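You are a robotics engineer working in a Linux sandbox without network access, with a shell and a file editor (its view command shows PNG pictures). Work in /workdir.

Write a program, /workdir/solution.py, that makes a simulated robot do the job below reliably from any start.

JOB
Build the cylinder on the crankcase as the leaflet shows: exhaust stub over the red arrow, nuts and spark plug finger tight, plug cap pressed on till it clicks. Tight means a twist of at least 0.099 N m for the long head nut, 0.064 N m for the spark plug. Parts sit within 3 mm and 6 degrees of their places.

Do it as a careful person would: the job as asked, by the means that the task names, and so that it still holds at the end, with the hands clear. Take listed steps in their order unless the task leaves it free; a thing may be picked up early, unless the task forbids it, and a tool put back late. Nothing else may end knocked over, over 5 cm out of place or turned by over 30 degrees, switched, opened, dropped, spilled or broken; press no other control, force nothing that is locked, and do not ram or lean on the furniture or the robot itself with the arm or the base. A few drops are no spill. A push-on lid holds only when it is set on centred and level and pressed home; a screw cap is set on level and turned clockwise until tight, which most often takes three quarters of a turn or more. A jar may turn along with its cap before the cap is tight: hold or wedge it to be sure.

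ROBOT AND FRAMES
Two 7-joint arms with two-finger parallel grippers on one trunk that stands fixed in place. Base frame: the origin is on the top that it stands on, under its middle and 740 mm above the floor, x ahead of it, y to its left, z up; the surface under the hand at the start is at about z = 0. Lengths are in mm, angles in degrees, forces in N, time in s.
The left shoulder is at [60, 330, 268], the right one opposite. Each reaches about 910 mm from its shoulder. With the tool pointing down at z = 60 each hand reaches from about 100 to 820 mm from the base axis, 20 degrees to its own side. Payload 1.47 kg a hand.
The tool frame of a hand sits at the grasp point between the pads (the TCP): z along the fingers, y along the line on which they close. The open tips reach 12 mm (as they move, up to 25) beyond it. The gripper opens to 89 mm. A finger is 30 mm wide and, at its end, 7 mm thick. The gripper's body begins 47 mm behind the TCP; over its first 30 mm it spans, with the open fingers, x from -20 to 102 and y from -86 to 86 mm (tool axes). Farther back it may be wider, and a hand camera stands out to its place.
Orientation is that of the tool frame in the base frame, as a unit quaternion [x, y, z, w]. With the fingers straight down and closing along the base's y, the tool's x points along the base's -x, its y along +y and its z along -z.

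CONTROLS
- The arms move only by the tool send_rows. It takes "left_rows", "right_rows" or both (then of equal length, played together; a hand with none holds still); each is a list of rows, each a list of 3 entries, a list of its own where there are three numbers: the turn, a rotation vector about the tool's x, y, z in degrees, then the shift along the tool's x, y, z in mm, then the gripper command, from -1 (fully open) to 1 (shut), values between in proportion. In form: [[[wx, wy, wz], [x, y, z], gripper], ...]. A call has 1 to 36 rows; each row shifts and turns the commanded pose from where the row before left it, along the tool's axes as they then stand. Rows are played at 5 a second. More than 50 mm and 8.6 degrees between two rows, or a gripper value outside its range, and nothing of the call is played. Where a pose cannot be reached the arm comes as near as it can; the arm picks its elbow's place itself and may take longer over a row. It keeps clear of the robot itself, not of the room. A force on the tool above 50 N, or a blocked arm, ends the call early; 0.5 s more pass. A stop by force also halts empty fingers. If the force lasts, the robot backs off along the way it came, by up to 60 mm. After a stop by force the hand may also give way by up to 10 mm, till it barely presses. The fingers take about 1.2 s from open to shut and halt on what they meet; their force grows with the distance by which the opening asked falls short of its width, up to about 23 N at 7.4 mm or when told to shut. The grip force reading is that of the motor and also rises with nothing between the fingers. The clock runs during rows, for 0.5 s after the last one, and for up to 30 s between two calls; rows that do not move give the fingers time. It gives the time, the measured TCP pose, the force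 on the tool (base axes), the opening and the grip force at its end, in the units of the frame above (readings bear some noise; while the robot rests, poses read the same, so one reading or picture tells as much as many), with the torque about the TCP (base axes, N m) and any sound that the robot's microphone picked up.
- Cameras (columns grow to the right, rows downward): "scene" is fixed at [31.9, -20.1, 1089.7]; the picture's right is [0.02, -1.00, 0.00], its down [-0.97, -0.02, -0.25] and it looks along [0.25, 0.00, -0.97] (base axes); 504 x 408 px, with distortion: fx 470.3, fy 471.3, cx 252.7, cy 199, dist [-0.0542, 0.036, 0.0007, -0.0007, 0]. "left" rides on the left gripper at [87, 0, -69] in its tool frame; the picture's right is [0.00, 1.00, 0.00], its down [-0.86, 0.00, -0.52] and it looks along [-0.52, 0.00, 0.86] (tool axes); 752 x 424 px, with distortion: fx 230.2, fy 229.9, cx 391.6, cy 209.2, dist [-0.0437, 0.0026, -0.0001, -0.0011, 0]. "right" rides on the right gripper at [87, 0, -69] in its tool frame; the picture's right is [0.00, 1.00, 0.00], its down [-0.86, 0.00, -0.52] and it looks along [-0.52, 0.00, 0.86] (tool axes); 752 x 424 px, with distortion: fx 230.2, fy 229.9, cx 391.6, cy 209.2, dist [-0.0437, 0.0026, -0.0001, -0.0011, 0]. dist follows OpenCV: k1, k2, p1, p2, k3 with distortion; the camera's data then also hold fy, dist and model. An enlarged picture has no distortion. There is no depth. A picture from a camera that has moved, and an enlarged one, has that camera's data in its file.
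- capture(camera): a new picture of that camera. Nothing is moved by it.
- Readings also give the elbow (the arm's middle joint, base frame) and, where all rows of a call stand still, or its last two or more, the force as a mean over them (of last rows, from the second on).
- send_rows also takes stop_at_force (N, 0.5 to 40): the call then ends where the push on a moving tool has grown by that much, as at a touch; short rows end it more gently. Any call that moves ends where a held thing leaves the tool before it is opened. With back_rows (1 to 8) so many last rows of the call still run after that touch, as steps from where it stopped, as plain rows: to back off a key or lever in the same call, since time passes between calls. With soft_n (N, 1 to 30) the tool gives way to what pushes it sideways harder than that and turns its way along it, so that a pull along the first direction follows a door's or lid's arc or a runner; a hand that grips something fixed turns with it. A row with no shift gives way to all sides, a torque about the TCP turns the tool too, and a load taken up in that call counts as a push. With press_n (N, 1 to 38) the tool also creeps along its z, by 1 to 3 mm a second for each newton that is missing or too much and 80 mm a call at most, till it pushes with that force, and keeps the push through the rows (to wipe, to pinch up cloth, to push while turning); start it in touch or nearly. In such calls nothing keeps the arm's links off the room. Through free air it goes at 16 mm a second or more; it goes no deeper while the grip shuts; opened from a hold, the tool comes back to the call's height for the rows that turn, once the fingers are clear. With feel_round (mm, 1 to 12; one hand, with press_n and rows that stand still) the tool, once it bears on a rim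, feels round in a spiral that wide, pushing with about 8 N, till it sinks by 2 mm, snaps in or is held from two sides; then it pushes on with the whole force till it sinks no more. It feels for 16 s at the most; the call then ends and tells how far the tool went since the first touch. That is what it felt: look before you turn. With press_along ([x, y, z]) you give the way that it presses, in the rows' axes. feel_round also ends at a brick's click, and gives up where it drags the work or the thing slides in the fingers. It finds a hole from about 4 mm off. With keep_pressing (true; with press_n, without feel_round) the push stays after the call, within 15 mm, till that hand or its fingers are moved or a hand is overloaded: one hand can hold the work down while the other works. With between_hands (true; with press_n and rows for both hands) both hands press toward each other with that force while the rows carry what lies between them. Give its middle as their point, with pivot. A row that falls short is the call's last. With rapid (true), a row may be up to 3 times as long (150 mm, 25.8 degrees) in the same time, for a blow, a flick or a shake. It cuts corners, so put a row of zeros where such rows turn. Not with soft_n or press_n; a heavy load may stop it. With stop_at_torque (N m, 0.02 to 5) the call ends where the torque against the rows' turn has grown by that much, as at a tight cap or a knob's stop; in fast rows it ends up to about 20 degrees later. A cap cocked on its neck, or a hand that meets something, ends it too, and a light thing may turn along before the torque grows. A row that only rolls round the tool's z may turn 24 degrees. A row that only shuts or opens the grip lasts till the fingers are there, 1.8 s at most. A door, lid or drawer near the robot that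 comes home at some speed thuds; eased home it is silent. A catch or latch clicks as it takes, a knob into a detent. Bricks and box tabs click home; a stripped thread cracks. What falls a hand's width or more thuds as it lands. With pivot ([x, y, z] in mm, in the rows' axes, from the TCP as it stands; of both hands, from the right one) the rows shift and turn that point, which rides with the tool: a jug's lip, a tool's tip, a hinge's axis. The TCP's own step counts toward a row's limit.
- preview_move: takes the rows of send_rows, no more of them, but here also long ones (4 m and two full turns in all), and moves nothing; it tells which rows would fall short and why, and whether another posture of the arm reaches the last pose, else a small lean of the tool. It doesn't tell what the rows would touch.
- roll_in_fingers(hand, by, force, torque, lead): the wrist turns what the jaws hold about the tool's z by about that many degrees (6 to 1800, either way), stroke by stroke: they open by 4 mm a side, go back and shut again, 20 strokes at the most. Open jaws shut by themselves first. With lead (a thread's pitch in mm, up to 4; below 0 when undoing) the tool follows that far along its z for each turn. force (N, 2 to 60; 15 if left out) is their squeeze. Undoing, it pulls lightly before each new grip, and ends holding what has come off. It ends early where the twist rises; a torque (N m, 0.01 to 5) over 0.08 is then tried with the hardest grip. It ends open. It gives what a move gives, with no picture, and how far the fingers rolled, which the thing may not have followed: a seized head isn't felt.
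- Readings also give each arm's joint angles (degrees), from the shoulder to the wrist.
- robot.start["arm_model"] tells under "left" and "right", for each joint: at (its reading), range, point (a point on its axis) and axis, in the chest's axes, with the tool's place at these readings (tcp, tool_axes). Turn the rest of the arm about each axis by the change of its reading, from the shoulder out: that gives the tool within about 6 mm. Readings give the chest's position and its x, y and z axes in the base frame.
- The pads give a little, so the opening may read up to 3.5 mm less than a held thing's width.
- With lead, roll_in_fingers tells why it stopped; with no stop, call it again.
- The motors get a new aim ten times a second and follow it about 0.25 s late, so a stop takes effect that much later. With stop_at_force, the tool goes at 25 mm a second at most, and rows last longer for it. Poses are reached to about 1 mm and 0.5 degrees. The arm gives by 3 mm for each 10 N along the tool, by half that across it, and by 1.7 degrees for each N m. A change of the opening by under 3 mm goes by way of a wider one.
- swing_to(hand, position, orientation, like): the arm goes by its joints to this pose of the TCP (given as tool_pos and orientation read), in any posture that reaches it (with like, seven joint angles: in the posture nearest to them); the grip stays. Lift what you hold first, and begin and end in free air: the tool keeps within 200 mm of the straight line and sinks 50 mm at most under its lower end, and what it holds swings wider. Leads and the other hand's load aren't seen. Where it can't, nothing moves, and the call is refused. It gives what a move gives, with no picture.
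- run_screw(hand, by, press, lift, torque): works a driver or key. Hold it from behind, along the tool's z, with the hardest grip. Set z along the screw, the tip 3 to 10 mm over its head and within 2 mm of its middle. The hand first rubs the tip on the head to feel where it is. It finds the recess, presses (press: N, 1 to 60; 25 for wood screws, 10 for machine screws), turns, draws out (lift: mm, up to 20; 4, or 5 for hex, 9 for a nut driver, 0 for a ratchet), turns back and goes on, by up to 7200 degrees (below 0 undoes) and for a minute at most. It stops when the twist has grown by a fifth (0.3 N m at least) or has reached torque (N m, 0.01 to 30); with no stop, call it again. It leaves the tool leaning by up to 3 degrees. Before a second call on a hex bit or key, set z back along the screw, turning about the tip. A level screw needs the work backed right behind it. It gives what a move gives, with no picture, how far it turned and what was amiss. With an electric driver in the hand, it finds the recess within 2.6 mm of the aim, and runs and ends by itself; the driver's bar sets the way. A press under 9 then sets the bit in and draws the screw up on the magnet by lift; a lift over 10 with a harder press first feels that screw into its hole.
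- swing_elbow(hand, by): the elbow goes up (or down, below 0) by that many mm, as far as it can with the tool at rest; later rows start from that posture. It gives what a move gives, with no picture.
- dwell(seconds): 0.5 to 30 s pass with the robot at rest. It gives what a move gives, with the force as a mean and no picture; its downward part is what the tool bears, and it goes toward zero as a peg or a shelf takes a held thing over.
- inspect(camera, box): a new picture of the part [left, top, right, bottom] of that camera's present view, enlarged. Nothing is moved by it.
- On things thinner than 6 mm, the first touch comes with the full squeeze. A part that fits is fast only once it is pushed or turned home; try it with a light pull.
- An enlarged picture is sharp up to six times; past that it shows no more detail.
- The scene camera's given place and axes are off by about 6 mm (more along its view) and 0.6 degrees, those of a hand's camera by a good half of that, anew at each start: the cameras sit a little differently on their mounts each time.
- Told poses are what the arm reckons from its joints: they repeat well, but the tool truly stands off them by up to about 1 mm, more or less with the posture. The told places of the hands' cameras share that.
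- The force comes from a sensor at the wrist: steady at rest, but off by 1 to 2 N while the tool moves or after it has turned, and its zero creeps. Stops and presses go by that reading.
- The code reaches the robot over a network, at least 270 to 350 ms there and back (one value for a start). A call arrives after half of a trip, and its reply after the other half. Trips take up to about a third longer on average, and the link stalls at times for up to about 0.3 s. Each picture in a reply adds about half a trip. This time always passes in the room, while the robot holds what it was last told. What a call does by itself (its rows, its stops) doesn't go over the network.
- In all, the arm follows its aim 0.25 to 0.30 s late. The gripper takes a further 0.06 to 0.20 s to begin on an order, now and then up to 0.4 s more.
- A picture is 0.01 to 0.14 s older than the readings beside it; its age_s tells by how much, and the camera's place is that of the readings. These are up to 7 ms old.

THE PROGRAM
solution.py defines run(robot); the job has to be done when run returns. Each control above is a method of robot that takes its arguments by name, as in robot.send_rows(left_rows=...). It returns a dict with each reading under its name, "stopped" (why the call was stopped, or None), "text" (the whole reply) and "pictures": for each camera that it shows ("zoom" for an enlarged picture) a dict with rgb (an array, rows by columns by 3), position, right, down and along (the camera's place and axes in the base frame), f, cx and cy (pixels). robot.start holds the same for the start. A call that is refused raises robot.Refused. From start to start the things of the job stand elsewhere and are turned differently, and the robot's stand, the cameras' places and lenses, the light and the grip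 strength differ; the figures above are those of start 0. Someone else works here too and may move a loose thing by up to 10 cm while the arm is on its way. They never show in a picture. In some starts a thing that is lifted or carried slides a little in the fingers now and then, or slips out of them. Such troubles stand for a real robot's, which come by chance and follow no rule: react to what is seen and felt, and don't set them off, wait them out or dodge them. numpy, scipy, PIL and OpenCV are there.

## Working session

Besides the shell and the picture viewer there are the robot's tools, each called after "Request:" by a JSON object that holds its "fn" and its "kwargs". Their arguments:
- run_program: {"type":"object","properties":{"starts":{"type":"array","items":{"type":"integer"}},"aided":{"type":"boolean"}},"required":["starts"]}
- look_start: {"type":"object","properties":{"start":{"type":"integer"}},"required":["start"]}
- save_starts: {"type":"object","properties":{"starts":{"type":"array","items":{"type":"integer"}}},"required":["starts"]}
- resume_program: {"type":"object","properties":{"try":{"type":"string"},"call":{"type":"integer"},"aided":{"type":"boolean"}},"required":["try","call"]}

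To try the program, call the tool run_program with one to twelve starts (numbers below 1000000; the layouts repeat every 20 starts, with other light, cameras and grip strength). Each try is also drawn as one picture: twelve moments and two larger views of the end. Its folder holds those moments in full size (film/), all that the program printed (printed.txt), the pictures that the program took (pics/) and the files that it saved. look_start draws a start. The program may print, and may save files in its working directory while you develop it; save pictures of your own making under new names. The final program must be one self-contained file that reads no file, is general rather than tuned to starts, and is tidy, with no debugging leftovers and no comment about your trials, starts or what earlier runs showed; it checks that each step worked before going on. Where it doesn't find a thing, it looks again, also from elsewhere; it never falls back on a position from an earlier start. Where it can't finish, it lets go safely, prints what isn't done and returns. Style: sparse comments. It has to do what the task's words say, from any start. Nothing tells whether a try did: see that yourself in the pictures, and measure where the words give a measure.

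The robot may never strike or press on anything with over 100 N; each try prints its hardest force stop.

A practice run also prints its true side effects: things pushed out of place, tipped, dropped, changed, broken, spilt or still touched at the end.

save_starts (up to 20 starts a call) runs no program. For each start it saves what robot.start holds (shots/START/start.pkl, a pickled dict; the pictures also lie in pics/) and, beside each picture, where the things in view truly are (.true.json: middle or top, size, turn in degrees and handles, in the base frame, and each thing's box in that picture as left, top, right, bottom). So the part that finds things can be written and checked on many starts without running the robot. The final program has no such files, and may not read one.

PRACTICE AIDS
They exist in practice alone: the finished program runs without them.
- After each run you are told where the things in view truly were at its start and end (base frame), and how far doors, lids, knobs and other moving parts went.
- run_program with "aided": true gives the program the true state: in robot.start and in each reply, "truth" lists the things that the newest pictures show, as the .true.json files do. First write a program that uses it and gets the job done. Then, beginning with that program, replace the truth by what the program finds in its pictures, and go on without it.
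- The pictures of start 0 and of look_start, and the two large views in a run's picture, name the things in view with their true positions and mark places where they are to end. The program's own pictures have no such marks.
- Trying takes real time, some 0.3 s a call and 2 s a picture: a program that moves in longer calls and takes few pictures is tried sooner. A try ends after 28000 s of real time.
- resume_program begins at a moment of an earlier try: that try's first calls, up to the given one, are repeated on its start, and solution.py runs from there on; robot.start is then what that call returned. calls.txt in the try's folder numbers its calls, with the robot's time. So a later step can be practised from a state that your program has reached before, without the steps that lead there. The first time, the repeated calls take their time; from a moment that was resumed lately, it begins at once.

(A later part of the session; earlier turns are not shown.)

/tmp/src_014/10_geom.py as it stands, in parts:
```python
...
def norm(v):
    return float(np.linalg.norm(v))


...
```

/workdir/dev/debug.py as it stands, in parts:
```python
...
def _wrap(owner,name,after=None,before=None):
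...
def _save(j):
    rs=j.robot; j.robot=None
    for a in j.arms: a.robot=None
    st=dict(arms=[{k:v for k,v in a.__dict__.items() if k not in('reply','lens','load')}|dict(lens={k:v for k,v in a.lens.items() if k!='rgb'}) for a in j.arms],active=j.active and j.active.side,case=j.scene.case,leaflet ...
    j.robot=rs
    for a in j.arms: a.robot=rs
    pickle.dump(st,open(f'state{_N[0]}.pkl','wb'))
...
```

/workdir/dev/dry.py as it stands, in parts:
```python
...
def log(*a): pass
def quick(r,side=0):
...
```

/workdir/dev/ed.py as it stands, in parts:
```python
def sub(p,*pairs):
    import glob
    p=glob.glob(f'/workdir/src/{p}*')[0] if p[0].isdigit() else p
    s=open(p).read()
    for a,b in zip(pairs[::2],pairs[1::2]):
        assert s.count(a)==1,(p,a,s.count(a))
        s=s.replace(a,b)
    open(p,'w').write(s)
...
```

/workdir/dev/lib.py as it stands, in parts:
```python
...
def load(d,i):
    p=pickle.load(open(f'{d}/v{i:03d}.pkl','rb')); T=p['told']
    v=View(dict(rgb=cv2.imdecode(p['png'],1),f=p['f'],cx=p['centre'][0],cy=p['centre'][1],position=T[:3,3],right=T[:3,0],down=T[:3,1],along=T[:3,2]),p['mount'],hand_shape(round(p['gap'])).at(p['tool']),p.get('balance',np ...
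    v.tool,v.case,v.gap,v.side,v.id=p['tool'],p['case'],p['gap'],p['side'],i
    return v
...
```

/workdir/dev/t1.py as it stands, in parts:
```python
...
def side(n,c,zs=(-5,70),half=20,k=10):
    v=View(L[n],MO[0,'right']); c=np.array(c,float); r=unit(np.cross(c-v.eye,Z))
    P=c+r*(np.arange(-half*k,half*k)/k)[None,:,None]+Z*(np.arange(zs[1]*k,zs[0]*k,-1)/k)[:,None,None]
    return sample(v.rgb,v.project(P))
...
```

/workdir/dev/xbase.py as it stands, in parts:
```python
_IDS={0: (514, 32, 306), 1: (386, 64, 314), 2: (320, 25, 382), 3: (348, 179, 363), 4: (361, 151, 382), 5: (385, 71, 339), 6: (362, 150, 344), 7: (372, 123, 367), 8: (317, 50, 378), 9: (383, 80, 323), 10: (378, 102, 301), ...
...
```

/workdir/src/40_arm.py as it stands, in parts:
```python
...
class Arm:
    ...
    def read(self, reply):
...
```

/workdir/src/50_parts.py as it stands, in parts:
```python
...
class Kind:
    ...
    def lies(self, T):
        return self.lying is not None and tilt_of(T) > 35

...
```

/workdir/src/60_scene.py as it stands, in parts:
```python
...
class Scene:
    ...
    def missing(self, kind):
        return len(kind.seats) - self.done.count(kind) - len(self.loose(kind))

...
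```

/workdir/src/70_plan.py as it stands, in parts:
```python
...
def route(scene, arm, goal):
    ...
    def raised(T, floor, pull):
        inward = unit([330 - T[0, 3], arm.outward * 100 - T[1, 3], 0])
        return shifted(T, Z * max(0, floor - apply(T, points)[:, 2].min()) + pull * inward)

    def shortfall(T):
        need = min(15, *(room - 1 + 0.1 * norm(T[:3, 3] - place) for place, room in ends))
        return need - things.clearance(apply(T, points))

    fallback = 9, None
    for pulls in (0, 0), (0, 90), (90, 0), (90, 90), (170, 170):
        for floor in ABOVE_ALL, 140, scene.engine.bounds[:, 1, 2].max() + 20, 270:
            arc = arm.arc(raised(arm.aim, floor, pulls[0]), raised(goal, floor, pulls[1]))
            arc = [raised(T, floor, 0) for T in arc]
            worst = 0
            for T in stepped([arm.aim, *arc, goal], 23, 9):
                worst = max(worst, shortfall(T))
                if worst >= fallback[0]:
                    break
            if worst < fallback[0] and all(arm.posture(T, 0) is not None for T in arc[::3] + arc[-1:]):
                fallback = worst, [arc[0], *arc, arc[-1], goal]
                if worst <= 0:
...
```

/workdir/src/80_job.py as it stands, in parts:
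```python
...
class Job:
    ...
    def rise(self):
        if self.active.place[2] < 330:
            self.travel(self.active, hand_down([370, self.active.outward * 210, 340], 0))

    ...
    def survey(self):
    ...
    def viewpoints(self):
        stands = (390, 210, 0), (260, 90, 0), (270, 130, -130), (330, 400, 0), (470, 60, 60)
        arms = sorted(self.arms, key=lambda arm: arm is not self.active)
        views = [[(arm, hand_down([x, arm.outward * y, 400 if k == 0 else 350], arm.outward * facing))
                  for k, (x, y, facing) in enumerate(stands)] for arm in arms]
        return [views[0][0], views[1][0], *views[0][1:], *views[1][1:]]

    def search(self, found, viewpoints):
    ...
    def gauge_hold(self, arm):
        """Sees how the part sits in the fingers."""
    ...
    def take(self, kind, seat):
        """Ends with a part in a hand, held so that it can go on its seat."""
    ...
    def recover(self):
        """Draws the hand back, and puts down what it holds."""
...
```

```bash
cd /workdir && cat dev/mock.py dev/all.sh dev/dry.py dev/xbase.py dev/debug.py dev/limit.py dev/o.sh dev/lib.py dev/ed.py dev/build.py dev/e4.py
```

```text
# kinematic mock of the robot: tests planner and flow on the truth layouts
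exec(open('/workdir/dev/lib.py').read())
sys.path.insert(0,'/workdir/dev'); from truth import truth
KN={'barrel':barrel,'copper':head_gasket,'green':base_gasket,'cylinder head':head,'washer':washer,'dowel':dowel,'nut':nut,'cap':cap,'spark':plug}
AZ={(7,'spark plug'):179,(17,'spark plug'):0,(16,'plug cap'):0}
def layout(s):
    if glob.glob(f'/workdir/dev/scene{s}.pkl'):
        case,lf,parts=pickle.load(open(f'/workdir/dev/scene{s}.pkl','rb')); sc=Scene(case); sc.leaflet=Shape(lf)
        sc.parts=[Part(next(k for k in STEPS if k.name==n),T) for n,T in parts]; return sc
    ts=truth(s); g=[t for t in ts if 'green base' in t['name']][0]['centre']; case=pose([g[0]+17,g[1]-305,0]); sc=Scene(case)
    lf=[t for t in ts if 'leaflet' in t['name']]
    sc.leaflet=LEAFLET.at(pose([case[0,3]+219,case[1,3],0])).plain()
    for t in ts:
        k=next((k for n,k in KN.items() if n in t['name']),None)
        if not k: continue
        R=spin(Z,t['yaw']+90)
        if t['tilt']>35: R=spin(Z,AZ.get((s,k.name),t['yaw'])+90)@spin(X,t['tilt'])
        elif t['tilt']: R=spin(Y,-t['tilt'])@R
        T=k.centred(R,t['centre'])
        if k is barrel: T=T@pose(8*X)
        if k.height<2: T[2,3]=17
        sc.parts.append(Part(k,T))
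    return sc
class Mock:
    class Refused(Exception): pass
    def __init__(s,n):
        s.start=pickle.load(open(f'/workdir/shots/{n}/start.pkl','rb')); s.t=0; s.st=dict(s.start); s.notes=[]; s.width=None; s.floor=None
    def put(s,arm,T,gap=None):
        j=arm.posture(T,0)
        if j is None: s.notes.append(f'UNREACH {arm.side} {ps(T)}')
        else: s.st[arm.side+'_joint angles']=j
        s.st[arm.side+'_tool_pos']=T[:3,3].copy(); s.st[arm.side+'_orientation']=Rotation.from_matrix(T[:3,:3]).as_quat()
        if gap is not None: s.st[arm.side+'_finger_gap']=gap
    def send_rows(s,left_rows=None,right_rows=None,**o):
        arm=s.job.arms[left_rows is None]; T=arm.aim; rows=left_rows or right_rows; assert 0<len(rows)<=36; stop=None; s.t+=0.9
        for w,d,g in rows:
            assert norm(d)<=50 and (norm(w)<=8.6 or (norm(w[:2])<1e-6 and abs(w[2])<=24)),(w,d)
            T=T@pose(d,w); s.t+=0.2+2*('feel_round' in o)
            if 'stop_at_force' in o and arm.load and norm((T@arm.held-arm.case)[:2,3])<45:
                k=arm.load.kind; fl={nut:173,plug:147.6,cap:169.3}.get(k,k.seats[0][2,3])
                if (T@arm.held)[2,3]<fl: T=shifted(T,Z*(fl-(T@arm.held)[2,3])); stop='touch'; break
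        gap=OPEN*(1-g)/2
        s.put(arm,T,s.width if gap<1 else gap)
        return s.st|dict(stopped=stop,text='heard: snap')
    def swing_to(s,hand,position,orientation,like):
        T=pose(position); T[:3,:3]=Rotation.from_quat(orientation).as_matrix(); s.put(s.job.arms[hand=='right'],T); s.t+=3; return s.st|dict(stopped=None,text='')
    def roll_in_fingers(s,hand,**k):
        s.t+=15; s.st[hand+'_finger_gap']=21; return s.st|dict(stopped='torque asked',text='')
def trial(n,verbose):
    r=Mock(n); j=r.job=Job(r); j.scene=layout(n)
    for a in j.arms: a.case=j.scene.case
    j.arms[0].swing(j.arms[0].lookout); j.use(j.arms[1]); out=[]
    j.examine=lambda a,p:None; j.gauge_hold=lambda a:None; j.check=lambda *a:True
    g=j.grasp
    def grasp(part,plan):
        r.width=plan.grip.width; T=plan.way[-1]
        out.append(f'{part.kind.name.split()[-1][:4]}:{plan.arm.side[0]}{"" if plan.grip.use=="fit" else plan.grip.use+"%d"%(180-tilt_of(T))+"/"}{plan.cost:.0f}')
        if verbose: print(part.kind.name,plan.arm.side,plan.grip.use,round(plan.cost),ps(T),'->',ps(plan.goal@plan.grip.hand),f'roll {plan.arm.roll(T):.0f} {plan.arm.roll(plan.goal@plan.grip.hand):.0f} t={r.t:.0f}')
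        g(part,plan)
    j.grasp=grasp; t=time.time()
    for k in STEPS:
        for seat in k.seats:
            if not j.scene.loose(k): j.scene.add(k,seat); continue
            try: j.fit(k,seat)
            except Trouble as e:
                out.append(f'!!{e}'); j.active.load=None; j.scene.add(k,seat)
    j.rise()
    print(n,f'sim {r.t:.0f} cpu {time.time()-t:.0f}',' '.join(out),r.notes[:3],flush=True)
if __name__=='__main__':
    for n in map(int,sys.argv[1:]): trial(n,len(sys.argv)==2)
cd /workdir; (python3 dev/mock.py 0 1 2 3 4 5 6 7 8 9 > /tmp/m1.txt 2>&1 & python3 dev/mock.py 10 11 12 13 14 15 16 17 18 19 > /tmp/m2.txt 2>&1; wait; cat /tmp/m1.txt /tmp/m2.txt | sed 's/no hand can get at the/NOGRASP/g; s/wash://g; s/dowe:/d:/g; s/gask:/g:/g; s/nut:/n:/g')
# dry.py exp N.. : runs an experiment against the mock
import sys; A=sys.argv[1:]; __name__='dry'
exec(open('/workdir/dev/mock.py').read())
def log(*a): pass
def quick(r,side=0):
    j=r.job=Job(r); j.scene=layout(r.n); j.n=r.n
    for a in j.arms: a.case=j.scene.case
    arm=j.active=j.arms[side]; arm.swing(arm.lookout); j.arms=[arm,arm]
    j.examine=lambda a,p:None; j.gauge_hold=lambda a:None; j.check=lambda *a:True
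    v=load('/workdir/runs/014_start7',49); arm.picture=lambda *a:v
    g=j.grasp
    def grasp(part,plan): r.width=plan.grip.width; g(part,plan)
    j.grasp=grasp
    return j,arm
for f in 'swing_elbow','dwell','preview_move':
    if not hasattr(Mock,f): setattr(Mock,f,lambda s,**k:s.st|dict(stopped=None,text=''))
exec(open(f'/workdir/dev/{A[0]}.py').read())
for n in A[1:]:
    r=Mock(int(n)); r.n=int(n); _run(r); print(n,'ok',round(r.t),r.notes[:2])
_IDS={0: (514, 32, 306), 1: (386, 64, 314), 2: (320, 25, 382), 3: (348, 179, 363), 4: (361, 151, 382), 5: (385, 71, 339), 6: (362, 150, 344), 7: (372, 123, 367), 8: (317, 50, 378), 9: (383, 80, 323), 10: (378, 102, 301), 11: (371, 128, 333), 12: (316, 49, 367), 13: (378, 102, 343), 14: (455, 84, 388), 15: (385, 73, 392), 16: (378, 102, 318), 17: (366, 137, 310), 18: (348, 179, 395), 19: (462, 27, 292)}
_KN={'barrel':barrel,'copper':head_gasket,'green base':base_gasket,'cylinder head':head,'washer':washer,'dowel':dowel,'nut':nut,'cap':cap,'spark':plug}
def quick(robot,side=0):
    job=Job(robot); arm,other=job.arms[side],job.arms[1-side]
    job.n=min(_IDS,key=lambda n:norm(np.subtract(_IDS[n],robot.start['left_tool_pos'])))
    right=job.arms[1]; left=job.arms[0]
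    right.swing(right.beside)
    if side==0: right.swing(right.behind)
    else: left.swing(left.beside); left.swing(left.behind)
    arm.swing(arm.lookout); job.active=arm
    arm.send([arm.row()]); wide=arm.picture(); arm.balance=wide.balance=white_balance(wide.rgb)
    job.gauge_camera(arm,job.find_crankcase(arm,wide)); job.scene=Scene(arm.case)
    job.scene.leaflet=LEAFLET.at(find_leaflet([wide],arm.case)).plain()
    for t in robot.start['truth']:
        k=next((k for n,k in _KN.items() if n in t['name']),None)
        if k:
            T=k.centred(spin(Z,t['yaw']+90),t['centre'])
            job.scene.parts.append(Part(k,T@pose(8*X*(k is barrel))))
    job.arms=[arm,arm]
    return job,arm
# ---- development only ----
import pickle, sys, traceback, time as _time
_OUT=open('out.txt','w'); _N=[0]; _T=[0.0]; _V=[0]; _TRUTH=[None]; _T0=_time.time()
np.set_printoptions(precision=1,suppress=True,linewidth=200)
def ps(T): return f'{T[:3,3]} y{heading(T[:3,0]):.0f} t{tilt_of(T):.1f}'+(f' az{heading(T[:3,2]):.0f}' if 15<tilt_of(T)<170 else '')
def _s(x):
    if isinstance(x,np.ndarray) and x.shape==(4,4): return ps(x)
    if isinstance(x,(float,np.floating)): return round(float(x),2)
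    return x
def log(*a):
    print(f'[{_N[0]} {_T[0]:.0f}s]',*map(_s,a),file=_OUT); _OUT.flush()
class Spy:
    def __init__(s,r): s.r=r; s.start=r.start; s.Refused=r.Refused
    def __getattr__(s,n):
        if n.startswith('__'): raise AttributeError(n)
        def f(**k):
            _N[0]+=1
            try: r=getattr(s.r,n)(**k)
            except s.Refused as e:
                log('  REFUSED',n,e); raise
            _T[0]=r.get('time',_T[0]); _TRUTH[0]=r.get('truth',_TRUTH[0])
            ex=[l.split('; the commanded')[0].replace('the force on the tool changed by as much as was asked','touch') for l in r['text'].split('\n') if not l.startswith(('left_','right_','chest','time')) and 'joints allow' not in l and 'of its own' not in l and 'every row is in reach' not in l]
            side=k.get('hand') or ('left' if 'left_rows' in k else 'right')
            if ex or r['stopped']: log('  >',n,{a:b for a,b in k.items() if 'rows' not in a and n=='send_rows'},ex,*[r.get(side+x) for x in('_tool_pos','_wrist_force','_finger_gap')])
            return r
        return f
_picture=Arm.picture
def _pic(self,*a):
    v=_picture(self,*a); _V[0]+=1; v.id=_V[0]; v.truth=_TRUTH[0]
    pickle.dump(dict(png=cv2.imencode('.png',v.rgb.astype('u1'))[1],f=v.f,centre=v.centre,told=v.told,mount=self.mount,tool=self.tool,gap=self.gap,case=self.case,side=self.side,call=_N[0],balance=self.balance,truth=_TRUTH[0],held=self.held,wide=not a,by=[f.name for f in traceback.extract_stack()][-6:-1]),open(f'v{v.id:03d}.pkl','wb'))
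    return v
Arm.picture=_pic
def _wrap(owner,name,after=None,before=None):
    old=owner[name] if isinstance(owner,dict) else getattr(owner,name)
    def f(*a,**k):
        if before: before(*a,**k)
        t=_time.process_time(); r=old(*a,**k); t=_time.process_time()-t
        if after: after(r,t,*a,**k)
        return r
    if isinstance(owner,dict): owner[name]=f
    else: setattr(owner,name,f)
_NAMES={'head':'cylinder head','plug cap':'plug cap','spark plug':'spark'}
def _tr(kind,T):
    if not _TRUTH[0] or T is None: return ''
    c=apply(T,kind.middle+(-8*X if kind is barrel else 0)); ts=[t for t in _TRUTH[0] if _NAMES.get(kind.name,kind.name) in t['name']]
    if not ts: return 'TRUE none'
    t=min(ts,key=lambda t:norm(t['centre']-c)); return f"TRUE d{t['centre']-c} y{wrap(t['yaw']+90):.0f} t{t['tilt']}"
_M=[]
_wrap(globals(),'match',lambda r,t,v,s,T:_M.append((r,T)))
_wrap(Scene,'recognise',lambda r,t,s,v,k,p,g=None:log(' rec',k.name,f'v{v.id}',p,r[0],r[1],_tr(k,r[1]),f'{t:.1f}s'))
_wrap(Job,'gauge_camera',lambda r,t,j,a,c:log('cal',a.side,a.mount,a.case))
_wrap(globals(),'calibrate',lambda r,t,*a:log('calibrate miss',r[2]))
_wrap(globals(),'find_leaflet',lambda r,t,*a:log('leaflet',r))
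_wrap(Job,'find_crankcase',lambda r,t,*a:log('crankcase',r,_M[-1][0],f'{t:.1f}s'))
_wrap(Scene,'scan',lambda r,t,s,w,l:log('scan',f'v{w.id}','missing',[(k.name,s.missing(k)) for k in STEPS if s.missing(k)],f'{t:.1f}s'))
_wrap(globals(),'plan_grasp',lambda r,t,*a:log(' plan',r.arm.side,r.grip.use,r.cost,r.way[-1],'open',r.grip.opening,'->',r.goal@r.grip.hand,f'{t:.1f}s'))
_wrap(globals(),'route',lambda r,t,*a:t>1 and log('  route',len(r),f'{t:.1f}s'))
_H=[None]
def _gb(j,a): _H[0]=a.held; _M.clear()
_wrap(Job,'gauge_hold',lambda r,t,j,a:log(' hold',f'v{_V[0]}',np.array([m[0]*100 for m in _M]).round(),apply(a.held,a.load.kind.middle)-apply(_H[0],a.load.kind.middle),turn_of(a.held@inv(_H[0])),a.gap,_tr(a.load.kind,a.tool@a.held),f'{t:.1f}s'),_gb)
_wrap(Job,'lower',lambda r,t,j,a,g:log(' lowered',inv(a.case)@a.tool@a.held,a.joints))
_wrap(Job,'grasp',lambda r,t,j,p,pl:log(' grasped',pl.arm.gap,(pl.arm.held-inv(pl.grip.hand))[:3,3],pl.arm.joints))
_wrap(Job,'put_down',lambda r,t,j,a,g:log(' put down',g,a.joints))
_wrap(Job,'seen_at',lambda r,t,j,a,k,g:log(' check',f'v{_V[0]}',r,best_of(_M)[0],inv(g)@best_of(_M)[1],_tr(k,g)),lambda *a:_M.clear())
_wrap(Job,'recover',None,lambda j:log('RECOVER',repr(sys.exc_info()[1]),j.active.tool,j.active.gap,j.active.joints))
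def _save(j):
    rs=j.robot; j.robot=None
    for a in j.arms: a.robot=None
    st=dict(arms=[{k:v for k,v in a.__dict__.items() if k not in('reply','lens','load')}|dict(lens={k:v for k,v in a.lens.items() if k!='rgb'}) for a in j.arms],active=j.active and j.active.side,case=j.scene.case,leaflet=j.scene.leaflet.solids,done=[k.name for k in j.scene.done],parts=[(p.kind.name,p.pose) for p in j.scene.parts],n=_N[0],v=_V[0])
    j.robot=rs
    for a in j.arms: a.robot=rs
    pickle.dump(st,open(f'state{_N[0]}.pkl','wb'))
_wrap(Job,'step',None,lambda j,k,s:(log('==',k.name,f'real {_time.time()-_T0:.0f}'),_save(j)))
_run=run
def run(robot):
    try: _run(Spy(robot))
    except BaseException as e: log(traceback.format_exc()[-1500:] if not isinstance(e,RuntimeError) else e); print("DEV ABORT",repr(e))
    finally: log('end',f'real {_time.time()-_T0:.0f}')

_R=[0]
def _lim(j):
    _R[0]+=1
    if _R[0]>4: raise RuntimeError('too many recoveries')
_wrap(Job,'recover',None,_lim)
def _lim2(j,k,s):
    if _time.time()-_T0>1100: raise RuntimeError('time')
_wrap(Job,'fit',None,_lim2)
# o.sh start [from [to]] : compact log of the last run of that start
d=$(ls -d runs/*_start$1 | tail -1); [ -d "runs/$1" ] && d=runs/$1
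grep '^\[' $d/out.txt | awk -v a=${2:-0} -v b=${3:-99999} '{n=substr($1,2)+0; if(n>=a&&n<=b)print}' | sed "s/ \+/ /g; s/\[ /[/g; s/send_rows //; s/'stop_at_force': /F/; s/stopped in row //; s/ (left hand)//; s/ (right hand)//; s/ t180.0//g; s/ [0-9.]*s$//; s/'//g; s/TRUE d/T/; s/ y-\?0 t0.0//; s/,//g" | cut -c1-${W:-200}
import glob, pickle, sys, json, time
for f in sorted(glob.glob('/workdir/src/*.py')): exec(compile(open(f).read(),f,'exec'))
np.set_printoptions(precision=2,suppress=True,linewidth=170)
def overlay(view,items,name=None,k=1,flip=False):
    im=cv2.resize(view.rgb.astype('u1')[:,:,::-1],None,fx=k,fy=k,interpolation=cv2.INTER_CUBIC).copy()
    for shape,T in items:
        pts,px,al,ac,_=view.outline(shape,T)
        if len(px)==0: continue
        off,fo=view.edge_offsets(px,al,ac,4)
        for p,o,f in zip(px,off,fo):
            cv2.circle(im,tuple(int(v) for v in ((p+.5)*k-.5)*16),12,(0,255,0) if f and abs(o)<1.3 else (255,0,255),-1,cv2.LINE_AA,4)
    if flip: im=im[::-1,::-1]
    if name: cv2.imwrite(f'/workdir/view/{name}.png',im)
    return im
def ps(T): return f'{T[:3,3]} yaw {heading(T[:3,0]):.1f} tilt {tilt_of(T):.1f}'
def last(start=None):
    return sorted(glob.glob('/workdir/runs/*' if start is None else f'/workdir/runs/*_start{start}'))[-1]
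def load(d,i):
    p=pickle.load(open(f'{d}/v{i:03d}.pkl','rb')); T=p['told']
    v=View(dict(rgb=cv2.imdecode(p['png'],1),f=p['f'],cx=p['centre'][0],cy=p['centre'][1],position=T[:3,3],right=T[:3,0],down=T[:3,1],along=T[:3,2]),p['mount'],hand_shape(round(p['gap'])).at(p['tool']),p.get('balance',np.ones(3)))
    v.tool,v.case,v.gap,v.side,v.id=p['tool'],p['case'],p['gap'],p['side'],i
    return v
def grid(ims,cols,name='a',k=1):
    H=max(i.shape[0] for i in ims); W=max(i.shape[1] for i in ims); M=np.zeros(((len(ims)+cols-1)//cols*H,cols*W,3),'u1')
    for j,i in enumerate(ims): M[j//cols*H:j//cols*H+i.shape[0],j%cols*W:j%cols*W+i.shape[1]]=i
    cv2.imwrite(f'/workdir/view/{name}.png',cv2.resize(M,None,fx=k,fy=k,interpolation=cv2.INTER_AREA))
def meta(d,i): return pickle.load(open(f'{d}/v{i:03d}.pkl','rb'))
def ids(d): return [int(f[-7:-4]) for f in sorted(glob.glob(d+'/v???.pkl'))]
KN={'barrel':barrel,'copper':head_gasket,'green base':base_gasket,'cylinder head':head,'washer':washer,'dowel':dowel,'nut':nut,'cap':cap,'spark':plug}
def kind_of(t): return next((k for n,k in KN.items() if n in t['name']),None)
def true_case(tr):
    g=[t for t in tr if 'green base' in t['name']][0]['centre']; return pose([g[0]+17,g[1]-305,0])
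def crop(v,items,c,r,size=300):
    p=v.project(np.asarray(c,float)); h=r*v.scale(np.asarray(c,float)); k=size/(2*h); M=np.array([[k,0,size/2-k*p[0]],[0,k,size/2-k*p[1]]])
    im=cv2.warpAffine(v.rgb.astype('u1')[:,:,::-1],M,(size,size),flags=cv2.INTER_CUBIC)
    for shape,T in items:
        pts,px,al,ac,_=v.outline(shape,T)
        if len(px)==0: continue
        off,fo=v.edge_offsets(px,al,ac,4)
        for q,o,f in zip(px*k+M[:,2],off,fo):
            cv2.circle(im,tuple(int(x) for x in q*16),18,(0,255,0) if f and abs(o)<1.3 else (255,0,255),-1,cv2.LINE_AA,4)
    return im
def sub(p,*pairs):
    import glob
    p=glob.glob(f'/workdir/src/{p}*')[0] if p[0].isdigit() else p
    s=open(p).read()
    for a,b in zip(pairs[::2],pairs[1::2]):
        assert s.count(a)==1,(p,a,s.count(a))
        s=s.replace(a,b)
    open(p,'w').write(s)
def put(p,name,text):
    """replace the def/class called name by text"""
    import glob,re
    p=glob.glob(f'/workdir/src/{p}*')[0]; L=open(p).read().split('\n')
    k=[i for i,l in enumerate(L) if re.match(rf' *(def|class) {name}\b',l)]; assert len(k)==1,(name,k); k=k[0]
    ind=len(L[k])-len(L[k].lstrip()); e=k+1
    while e<len(L) and (not L[e].strip() or len(L[e])-len(L[e].lstrip())>ind): e+=1
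    while not L[e-1].strip(): e-=1
    new=text.strip('\n').split('\n') if text.strip() else []
    if not new:
        while k and not L[k-1].strip(): k-=1
    open(p,'w').write('\n'.join(L[:k]+new+L[e:]))
import sys,glob
# usage: build.py [extra files...]   (no extra = final build)
s=''.join(open(f).read() for f in sorted(glob.glob('/workdir/src/*.py')))
for f in sys.argv[1:]: s+='\n'+open('/workdir/dev/'+f+'.py').read()
compile(s,'solution.py','exec')
open('/workdir/solution.py','w').write(s)
print(len(s.split('\n')),'lines')

def _run(robot):
    job,arm=quick(robot)
    kind,mode={4:(washer,0),2:(dowel,0),12:(nut,0),10:(washer,1),6:(dowel,1)}[job.n]
    arm,goal=job.take(kind,kind.seats[0])
    at=lambda h,d=(0,0): shifted(placed(goal,[*goal[:2,3],h]),[*d,0])@inv(arm.held)
    rel=lambda: (arm.tool@arm.held)[:3,3]-[*goal[:2,3],176]
    job.travel(arm,at(196))
    log('elbow',arm.joints,arm.reply['left_elbow']); r=arm.read(robot.swing_elbow(hand='left',by=100)); log('elbow',arm.joints,arm.reply['left_elbow'],apart(arm.aim,arm.tool),list(r))
    arm.send([arm.row()]*3); log(apart(arm.aim,arm.tool),list(arm.reply))
    job.gauge_hold(arm)
    still=[arm.row()]*3
    def up(d):
        arm.send(arm.rows([shifted(arm.aim,Z*(2-rel()[2]))],8)); arm.send(arm.rows([at(181,d),at(178,d)],3)+still); return arm.force
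    if mode==0:
        up((0,0)); v=arm.look(apply(goal,0*Z)*[1,1,0]+Z*165,22); v.cover+=kind.shape.at(arm.tool@arm.held).plain()
        T=refine(v,STUD,pose([*goal[:2,3],0]),(9,9,.001,.001,.001,.001)); log('stud',T[:3,3]-goal[:3,3],match(v,STUD,T))
        for d in [(x,0) for x in(0,.5,1,1.5,2,-.5,-1,-1.5,-2)]+[(0,x) for x in(.5,1,1.5,2,-.5,-1,-1.5,-2)]:
            f=up(d); a=rel(); arm.send(arm.rows([at(174.4,d)],.9)+still); log('cross',d,a,'->',rel(),'F',arm.force-f)
        up((0,0)); job.gauge_hold(arm)
        for d in (1.2,0),(0,-1.2),(-1.2,0):
            f=up(d); a=rel(); arm.send(arm.rows([at(171,d)],.5)+still,stop_at_force=12); log('push',d,a,'->',rel(),'F',arm.force-f); job.gauge_hold(arm)
    else:
        for d,n in ((1.2,0),2),((0,-1.5),1.2),((-1.5,0),2):
            f=up(d); a=rel(); arm.send(arm.rows([at(172,d)],.5)+still,soft_n=n,stop_at_force=6); arm.aim=arm.tool; log('soft',n,d,a,'->',rel(),'F',arm.force-f,arm.tool); job.gauge_hold(arm)
        for d,n in ((1.2,0),3),((0,2),3),((-2.5,1),3),((0,-2),2),((2,1),8):
            f=up(d); a=rel(); arm.send([arm.row()]*4,press_n=n,feel_round=3); log('round',n,d,a,'->',rel(),'F',arm.force-f); job.gauge_hold(arm)
    up((0,0))
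```

```bash
cd /workdir && python3 - <<'E'
exec(open('dev/ed.py').read())
sub('dev/mock.py',"j.check=lambda *a:True\n","j.check=lambda *a:True; cnt=[]; j.seen_at=lambda a,k,g:(cnt.append(1),len(cnt)>1 and (out.append('SQ'+a.side[0]) or True))[1]\n")
sub('dev/dry.py',"j.check=lambda *a:True\n","j.check=lambda *a:True; j.seen_at=lambda *a:True\n")
sub('70',"arc = [raised(T, floor, 0) for T in arc]","arc = [raised(T, floor - 3, 0) for T in arc]")
E
time sh dev/all.sh
```

```text
0 sim 920 cpu 19 d:r8 d:r17 g:r22 SQr barr:r1 g:l1 head:r5 l3 l9 l16 l23 n:l0 n:l27 n:lstand30/43 n:l0 n:rstand35/20 n:r0 plug:l1 cap:l7 []
1 sim 891 cpu 19 d:r8 d:rstand20/49 d:r8 g:r16 SQr barr:r4 g:l1 head:r0 l9 l16 l23 r52 n:r16 n:l11 n:l17 n:r1 plug:r3 cap:r0 []
2 sim 916 cpu 20 d:r19 d:l35 g:r22 SQr barr:r1 g:l1 head:r5 r8 l9 l16 l26 n:l4 n:l10 n:r0 n:rstand37/66 n:r4 plug:r3 cap:rstand19/60 cap:r8 []
3 sim 897 cpu 20 d:r8 d:r9 g:l49 SQl barr:l1 g:l1 head:r16 r4 r4 r10 l13 n:r6 n:r1 n:r4 n:rstand30/26 n:r0 plug:r3 cap:l20 []
4 sim 837 cpu 16 d:r8 d:r8 g:l49 SQl barr:l2 g:l1 head:r19 r0 r0 r11 l16 n:l4 n:l1 n:l3 n:l23 plug:l2 cap:r0 []
5 sim 945 cpu 20 d:r8 d:l19 g:r22 SQr barr:r8 g:l1 head:r7 l3 l9 l16 l23 n:lstand19/46 n:l4 n:l12 n:l19 n:rstand30/52 n:r0 plug:l14 cap:r0 []
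6 sim 868 cpu 15 d:l19 d:l8 g:r28 SQr barr:r2 g:l1 head:r12 r0 r10 l10 l17 n:l13 n:r6 n:r2 n:r0 plug:r3 cap:r0 []
7 sim 989 cpu 23 d:r19 d:l15 g:r28 SQr barr:r8 g:l1 head:r11 r0 r10 l10 l17 n:l9 n:l11 n:r0 n:lstand50/56 n:r4 plug:rshift18/72 plug:rstand35/8 plug:r10 cap:r7 []
8 sim 938 cpu 22 d:rstand19/59 d:r8 d:l9 g:r22 SQr barr:r1 g:l1 head:r7 l3 l9 l16 l23 n:rstand30/70 n:r3 n:r4 n:r6 n:rstand35/58 n:r0 plug:r3 cap:r6 []
9 sim 927 cpu 27 d:r12 d:r8 g:r28 SQr barr:r7 g:l1 head:l10 l0 l3 l10 l22 n:l16 n:r0 n:rstand50/26 n:r2 n:rstand35/36 n:r0 plug:l26 cap:rstand35/76 cap:r0 []
10 sim 822 cpu 16 d:r9 d:r22 g:r28 SQr barr:r11 g:l1 head:l5 l0 l3 l10 l17 n:l5 n:l16 n:l16 n:r6 plug:r3 cap:l22 []
11 sim 810 cpu 18 d:l30 d:l8 g:r28 SQr barr:r8 g:l1 head:r12 r0 r10 l11 l22 n:lstand19/54 n:l4 n:l0 n:r4 !!NOGRASP nut plug:l20 cap:l12 []
12 sim 853 cpu 19 d:r8 d:r8 g:r22 SQr barr:r1 g:l1 head:r3 l3 l9 l16 l23 n:l1 n:l6 n:l10 n:l2 plug:r0 cap:rstand19/56 cap:r0 []
13 sim 946 cpu 21 d:rstand30/49 d:r8 d:r22 g:r28 SQr barr:r10 g:l1 head:r14 r0 r10 l10 l17 n:l4 n:l2 n:l12 n:r0 plug:r8 cap:lshift18/88 cap:lstand19/17 cap:r0 []
14 sim 841 cpu 18 d:rstand36/72 d:r8 d:r8 g:r22 SQr barr:r2 g:l1 head:l1 l3 l9 l16 l23 n:l7 n:l2 n:l13 n:r2 plug:l18 cap:l0 []
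15 sim 900 cpu 20 d:rstand45/60 d:r8 d:l26 g:r28 SQr barr:r14 g:l1 head:r11 r0 r10 l10 l17 n:l7 n:l1 n:l10 n:r7 plug:r2 cap:r5 []
16 sim 930 cpu 25 d:rstand37/61 d:r18 d:lstand29/88 d:l9 g:r23 SQr barr:r3 g:l1 head:r5 l10 l16 l22 l27 n:l9 n:l8 n:rstand20/46 n:r10 n:r3 plug:r3 !!NOGRASP plug cap []
17 sim 927 cpu 23 d:r8 d:rstand30/89 d:r8 g:r29 SQr barr:r8 g:l1 head:r11 r0 r10 l10 l17 n:l0 n:l1 n:r6 n:l31 plug:lshift0/75 plug:lstand35/1 plug:l1 cap:l0 []
18 sim 849 cpu 16 d:r8 d:r8 g:r28 SQr barr:r8 g:l1 head:r12 r0 r10 l10 l17 n:l0 n:l2 n:r11 n:l9 plug:l9 cap:l0 []
19 sim 785 cpu 19 d:r12 d:r8 g:r16 SQr barr:r0 g:l1 head:r0 l9 l16 l23 r52 n:r0 n:r10 n:rstand19/61 n:r0 !!NOGRASP nut plug:r7 cap:rstand19/53 cap:r7 []
real	3m21.665s
user	6m33.833s
sys	0m0.183s
```

```bash
cd /workdir && cat > dev/limit.py <<'E'

_R=[0]; _MAXR=[6]; _MAXT=[3300]
def _lim(j):
    _R[0]+=sys.exc_info()[1] is not None
    if _R[0]>_MAXR[0]: raise RuntimeError('too many recoveries')
_wrap(Job,'recover',None,_lim)
def _lim2(j,k,s):
    if _time.time()-_T0>_MAXT[0]: raise RuntimeError('time')
_wrap(Job,'fit',None,_lim2)
E
cat > dev/e5.py <<'E'

_full=globals().get('_run')
def upright_all(job):
    todo=[p for p in job.scene.parts if p.kind.lies(p.pose)]
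    for p in job.scene.parts: p.tries=50
    for part in todo:
        part.tries=0; kind=part.kind; log('== UP',kind.name,part.pose)
        for attempt in range(3):
            try:
                if job.scene.missing(kind)>0: job.search(lambda: job.scene.missing(kind)<=0, job.viewpoints())
                arm,goal=job.take(kind,kind.seats[0]); job.gauge_hold(arm); arm.load.tries=60; job.recover(); break
            except (Trouble,job.robot.Refused): job.recover()
    job.rise()
def _run(robot):
    if _full is None:
        job,arm=quick(robot,1); return upright_all(job)
    n=min(_IDS,key=lambda n:norm(np.subtract(_IDS[n],robot.start['left_tool_pos'])))
    if n in (2,4,6): return _full(robot)
    job=Job(robot); job.survey(); _save(job); upright_all(job)
E
python3 dev/dry.py e5 0 9 && python3 dev/build.py debug limit xbase e5
```

```text
0 ok 62 []
9 ok 154 []
1748 lines
```

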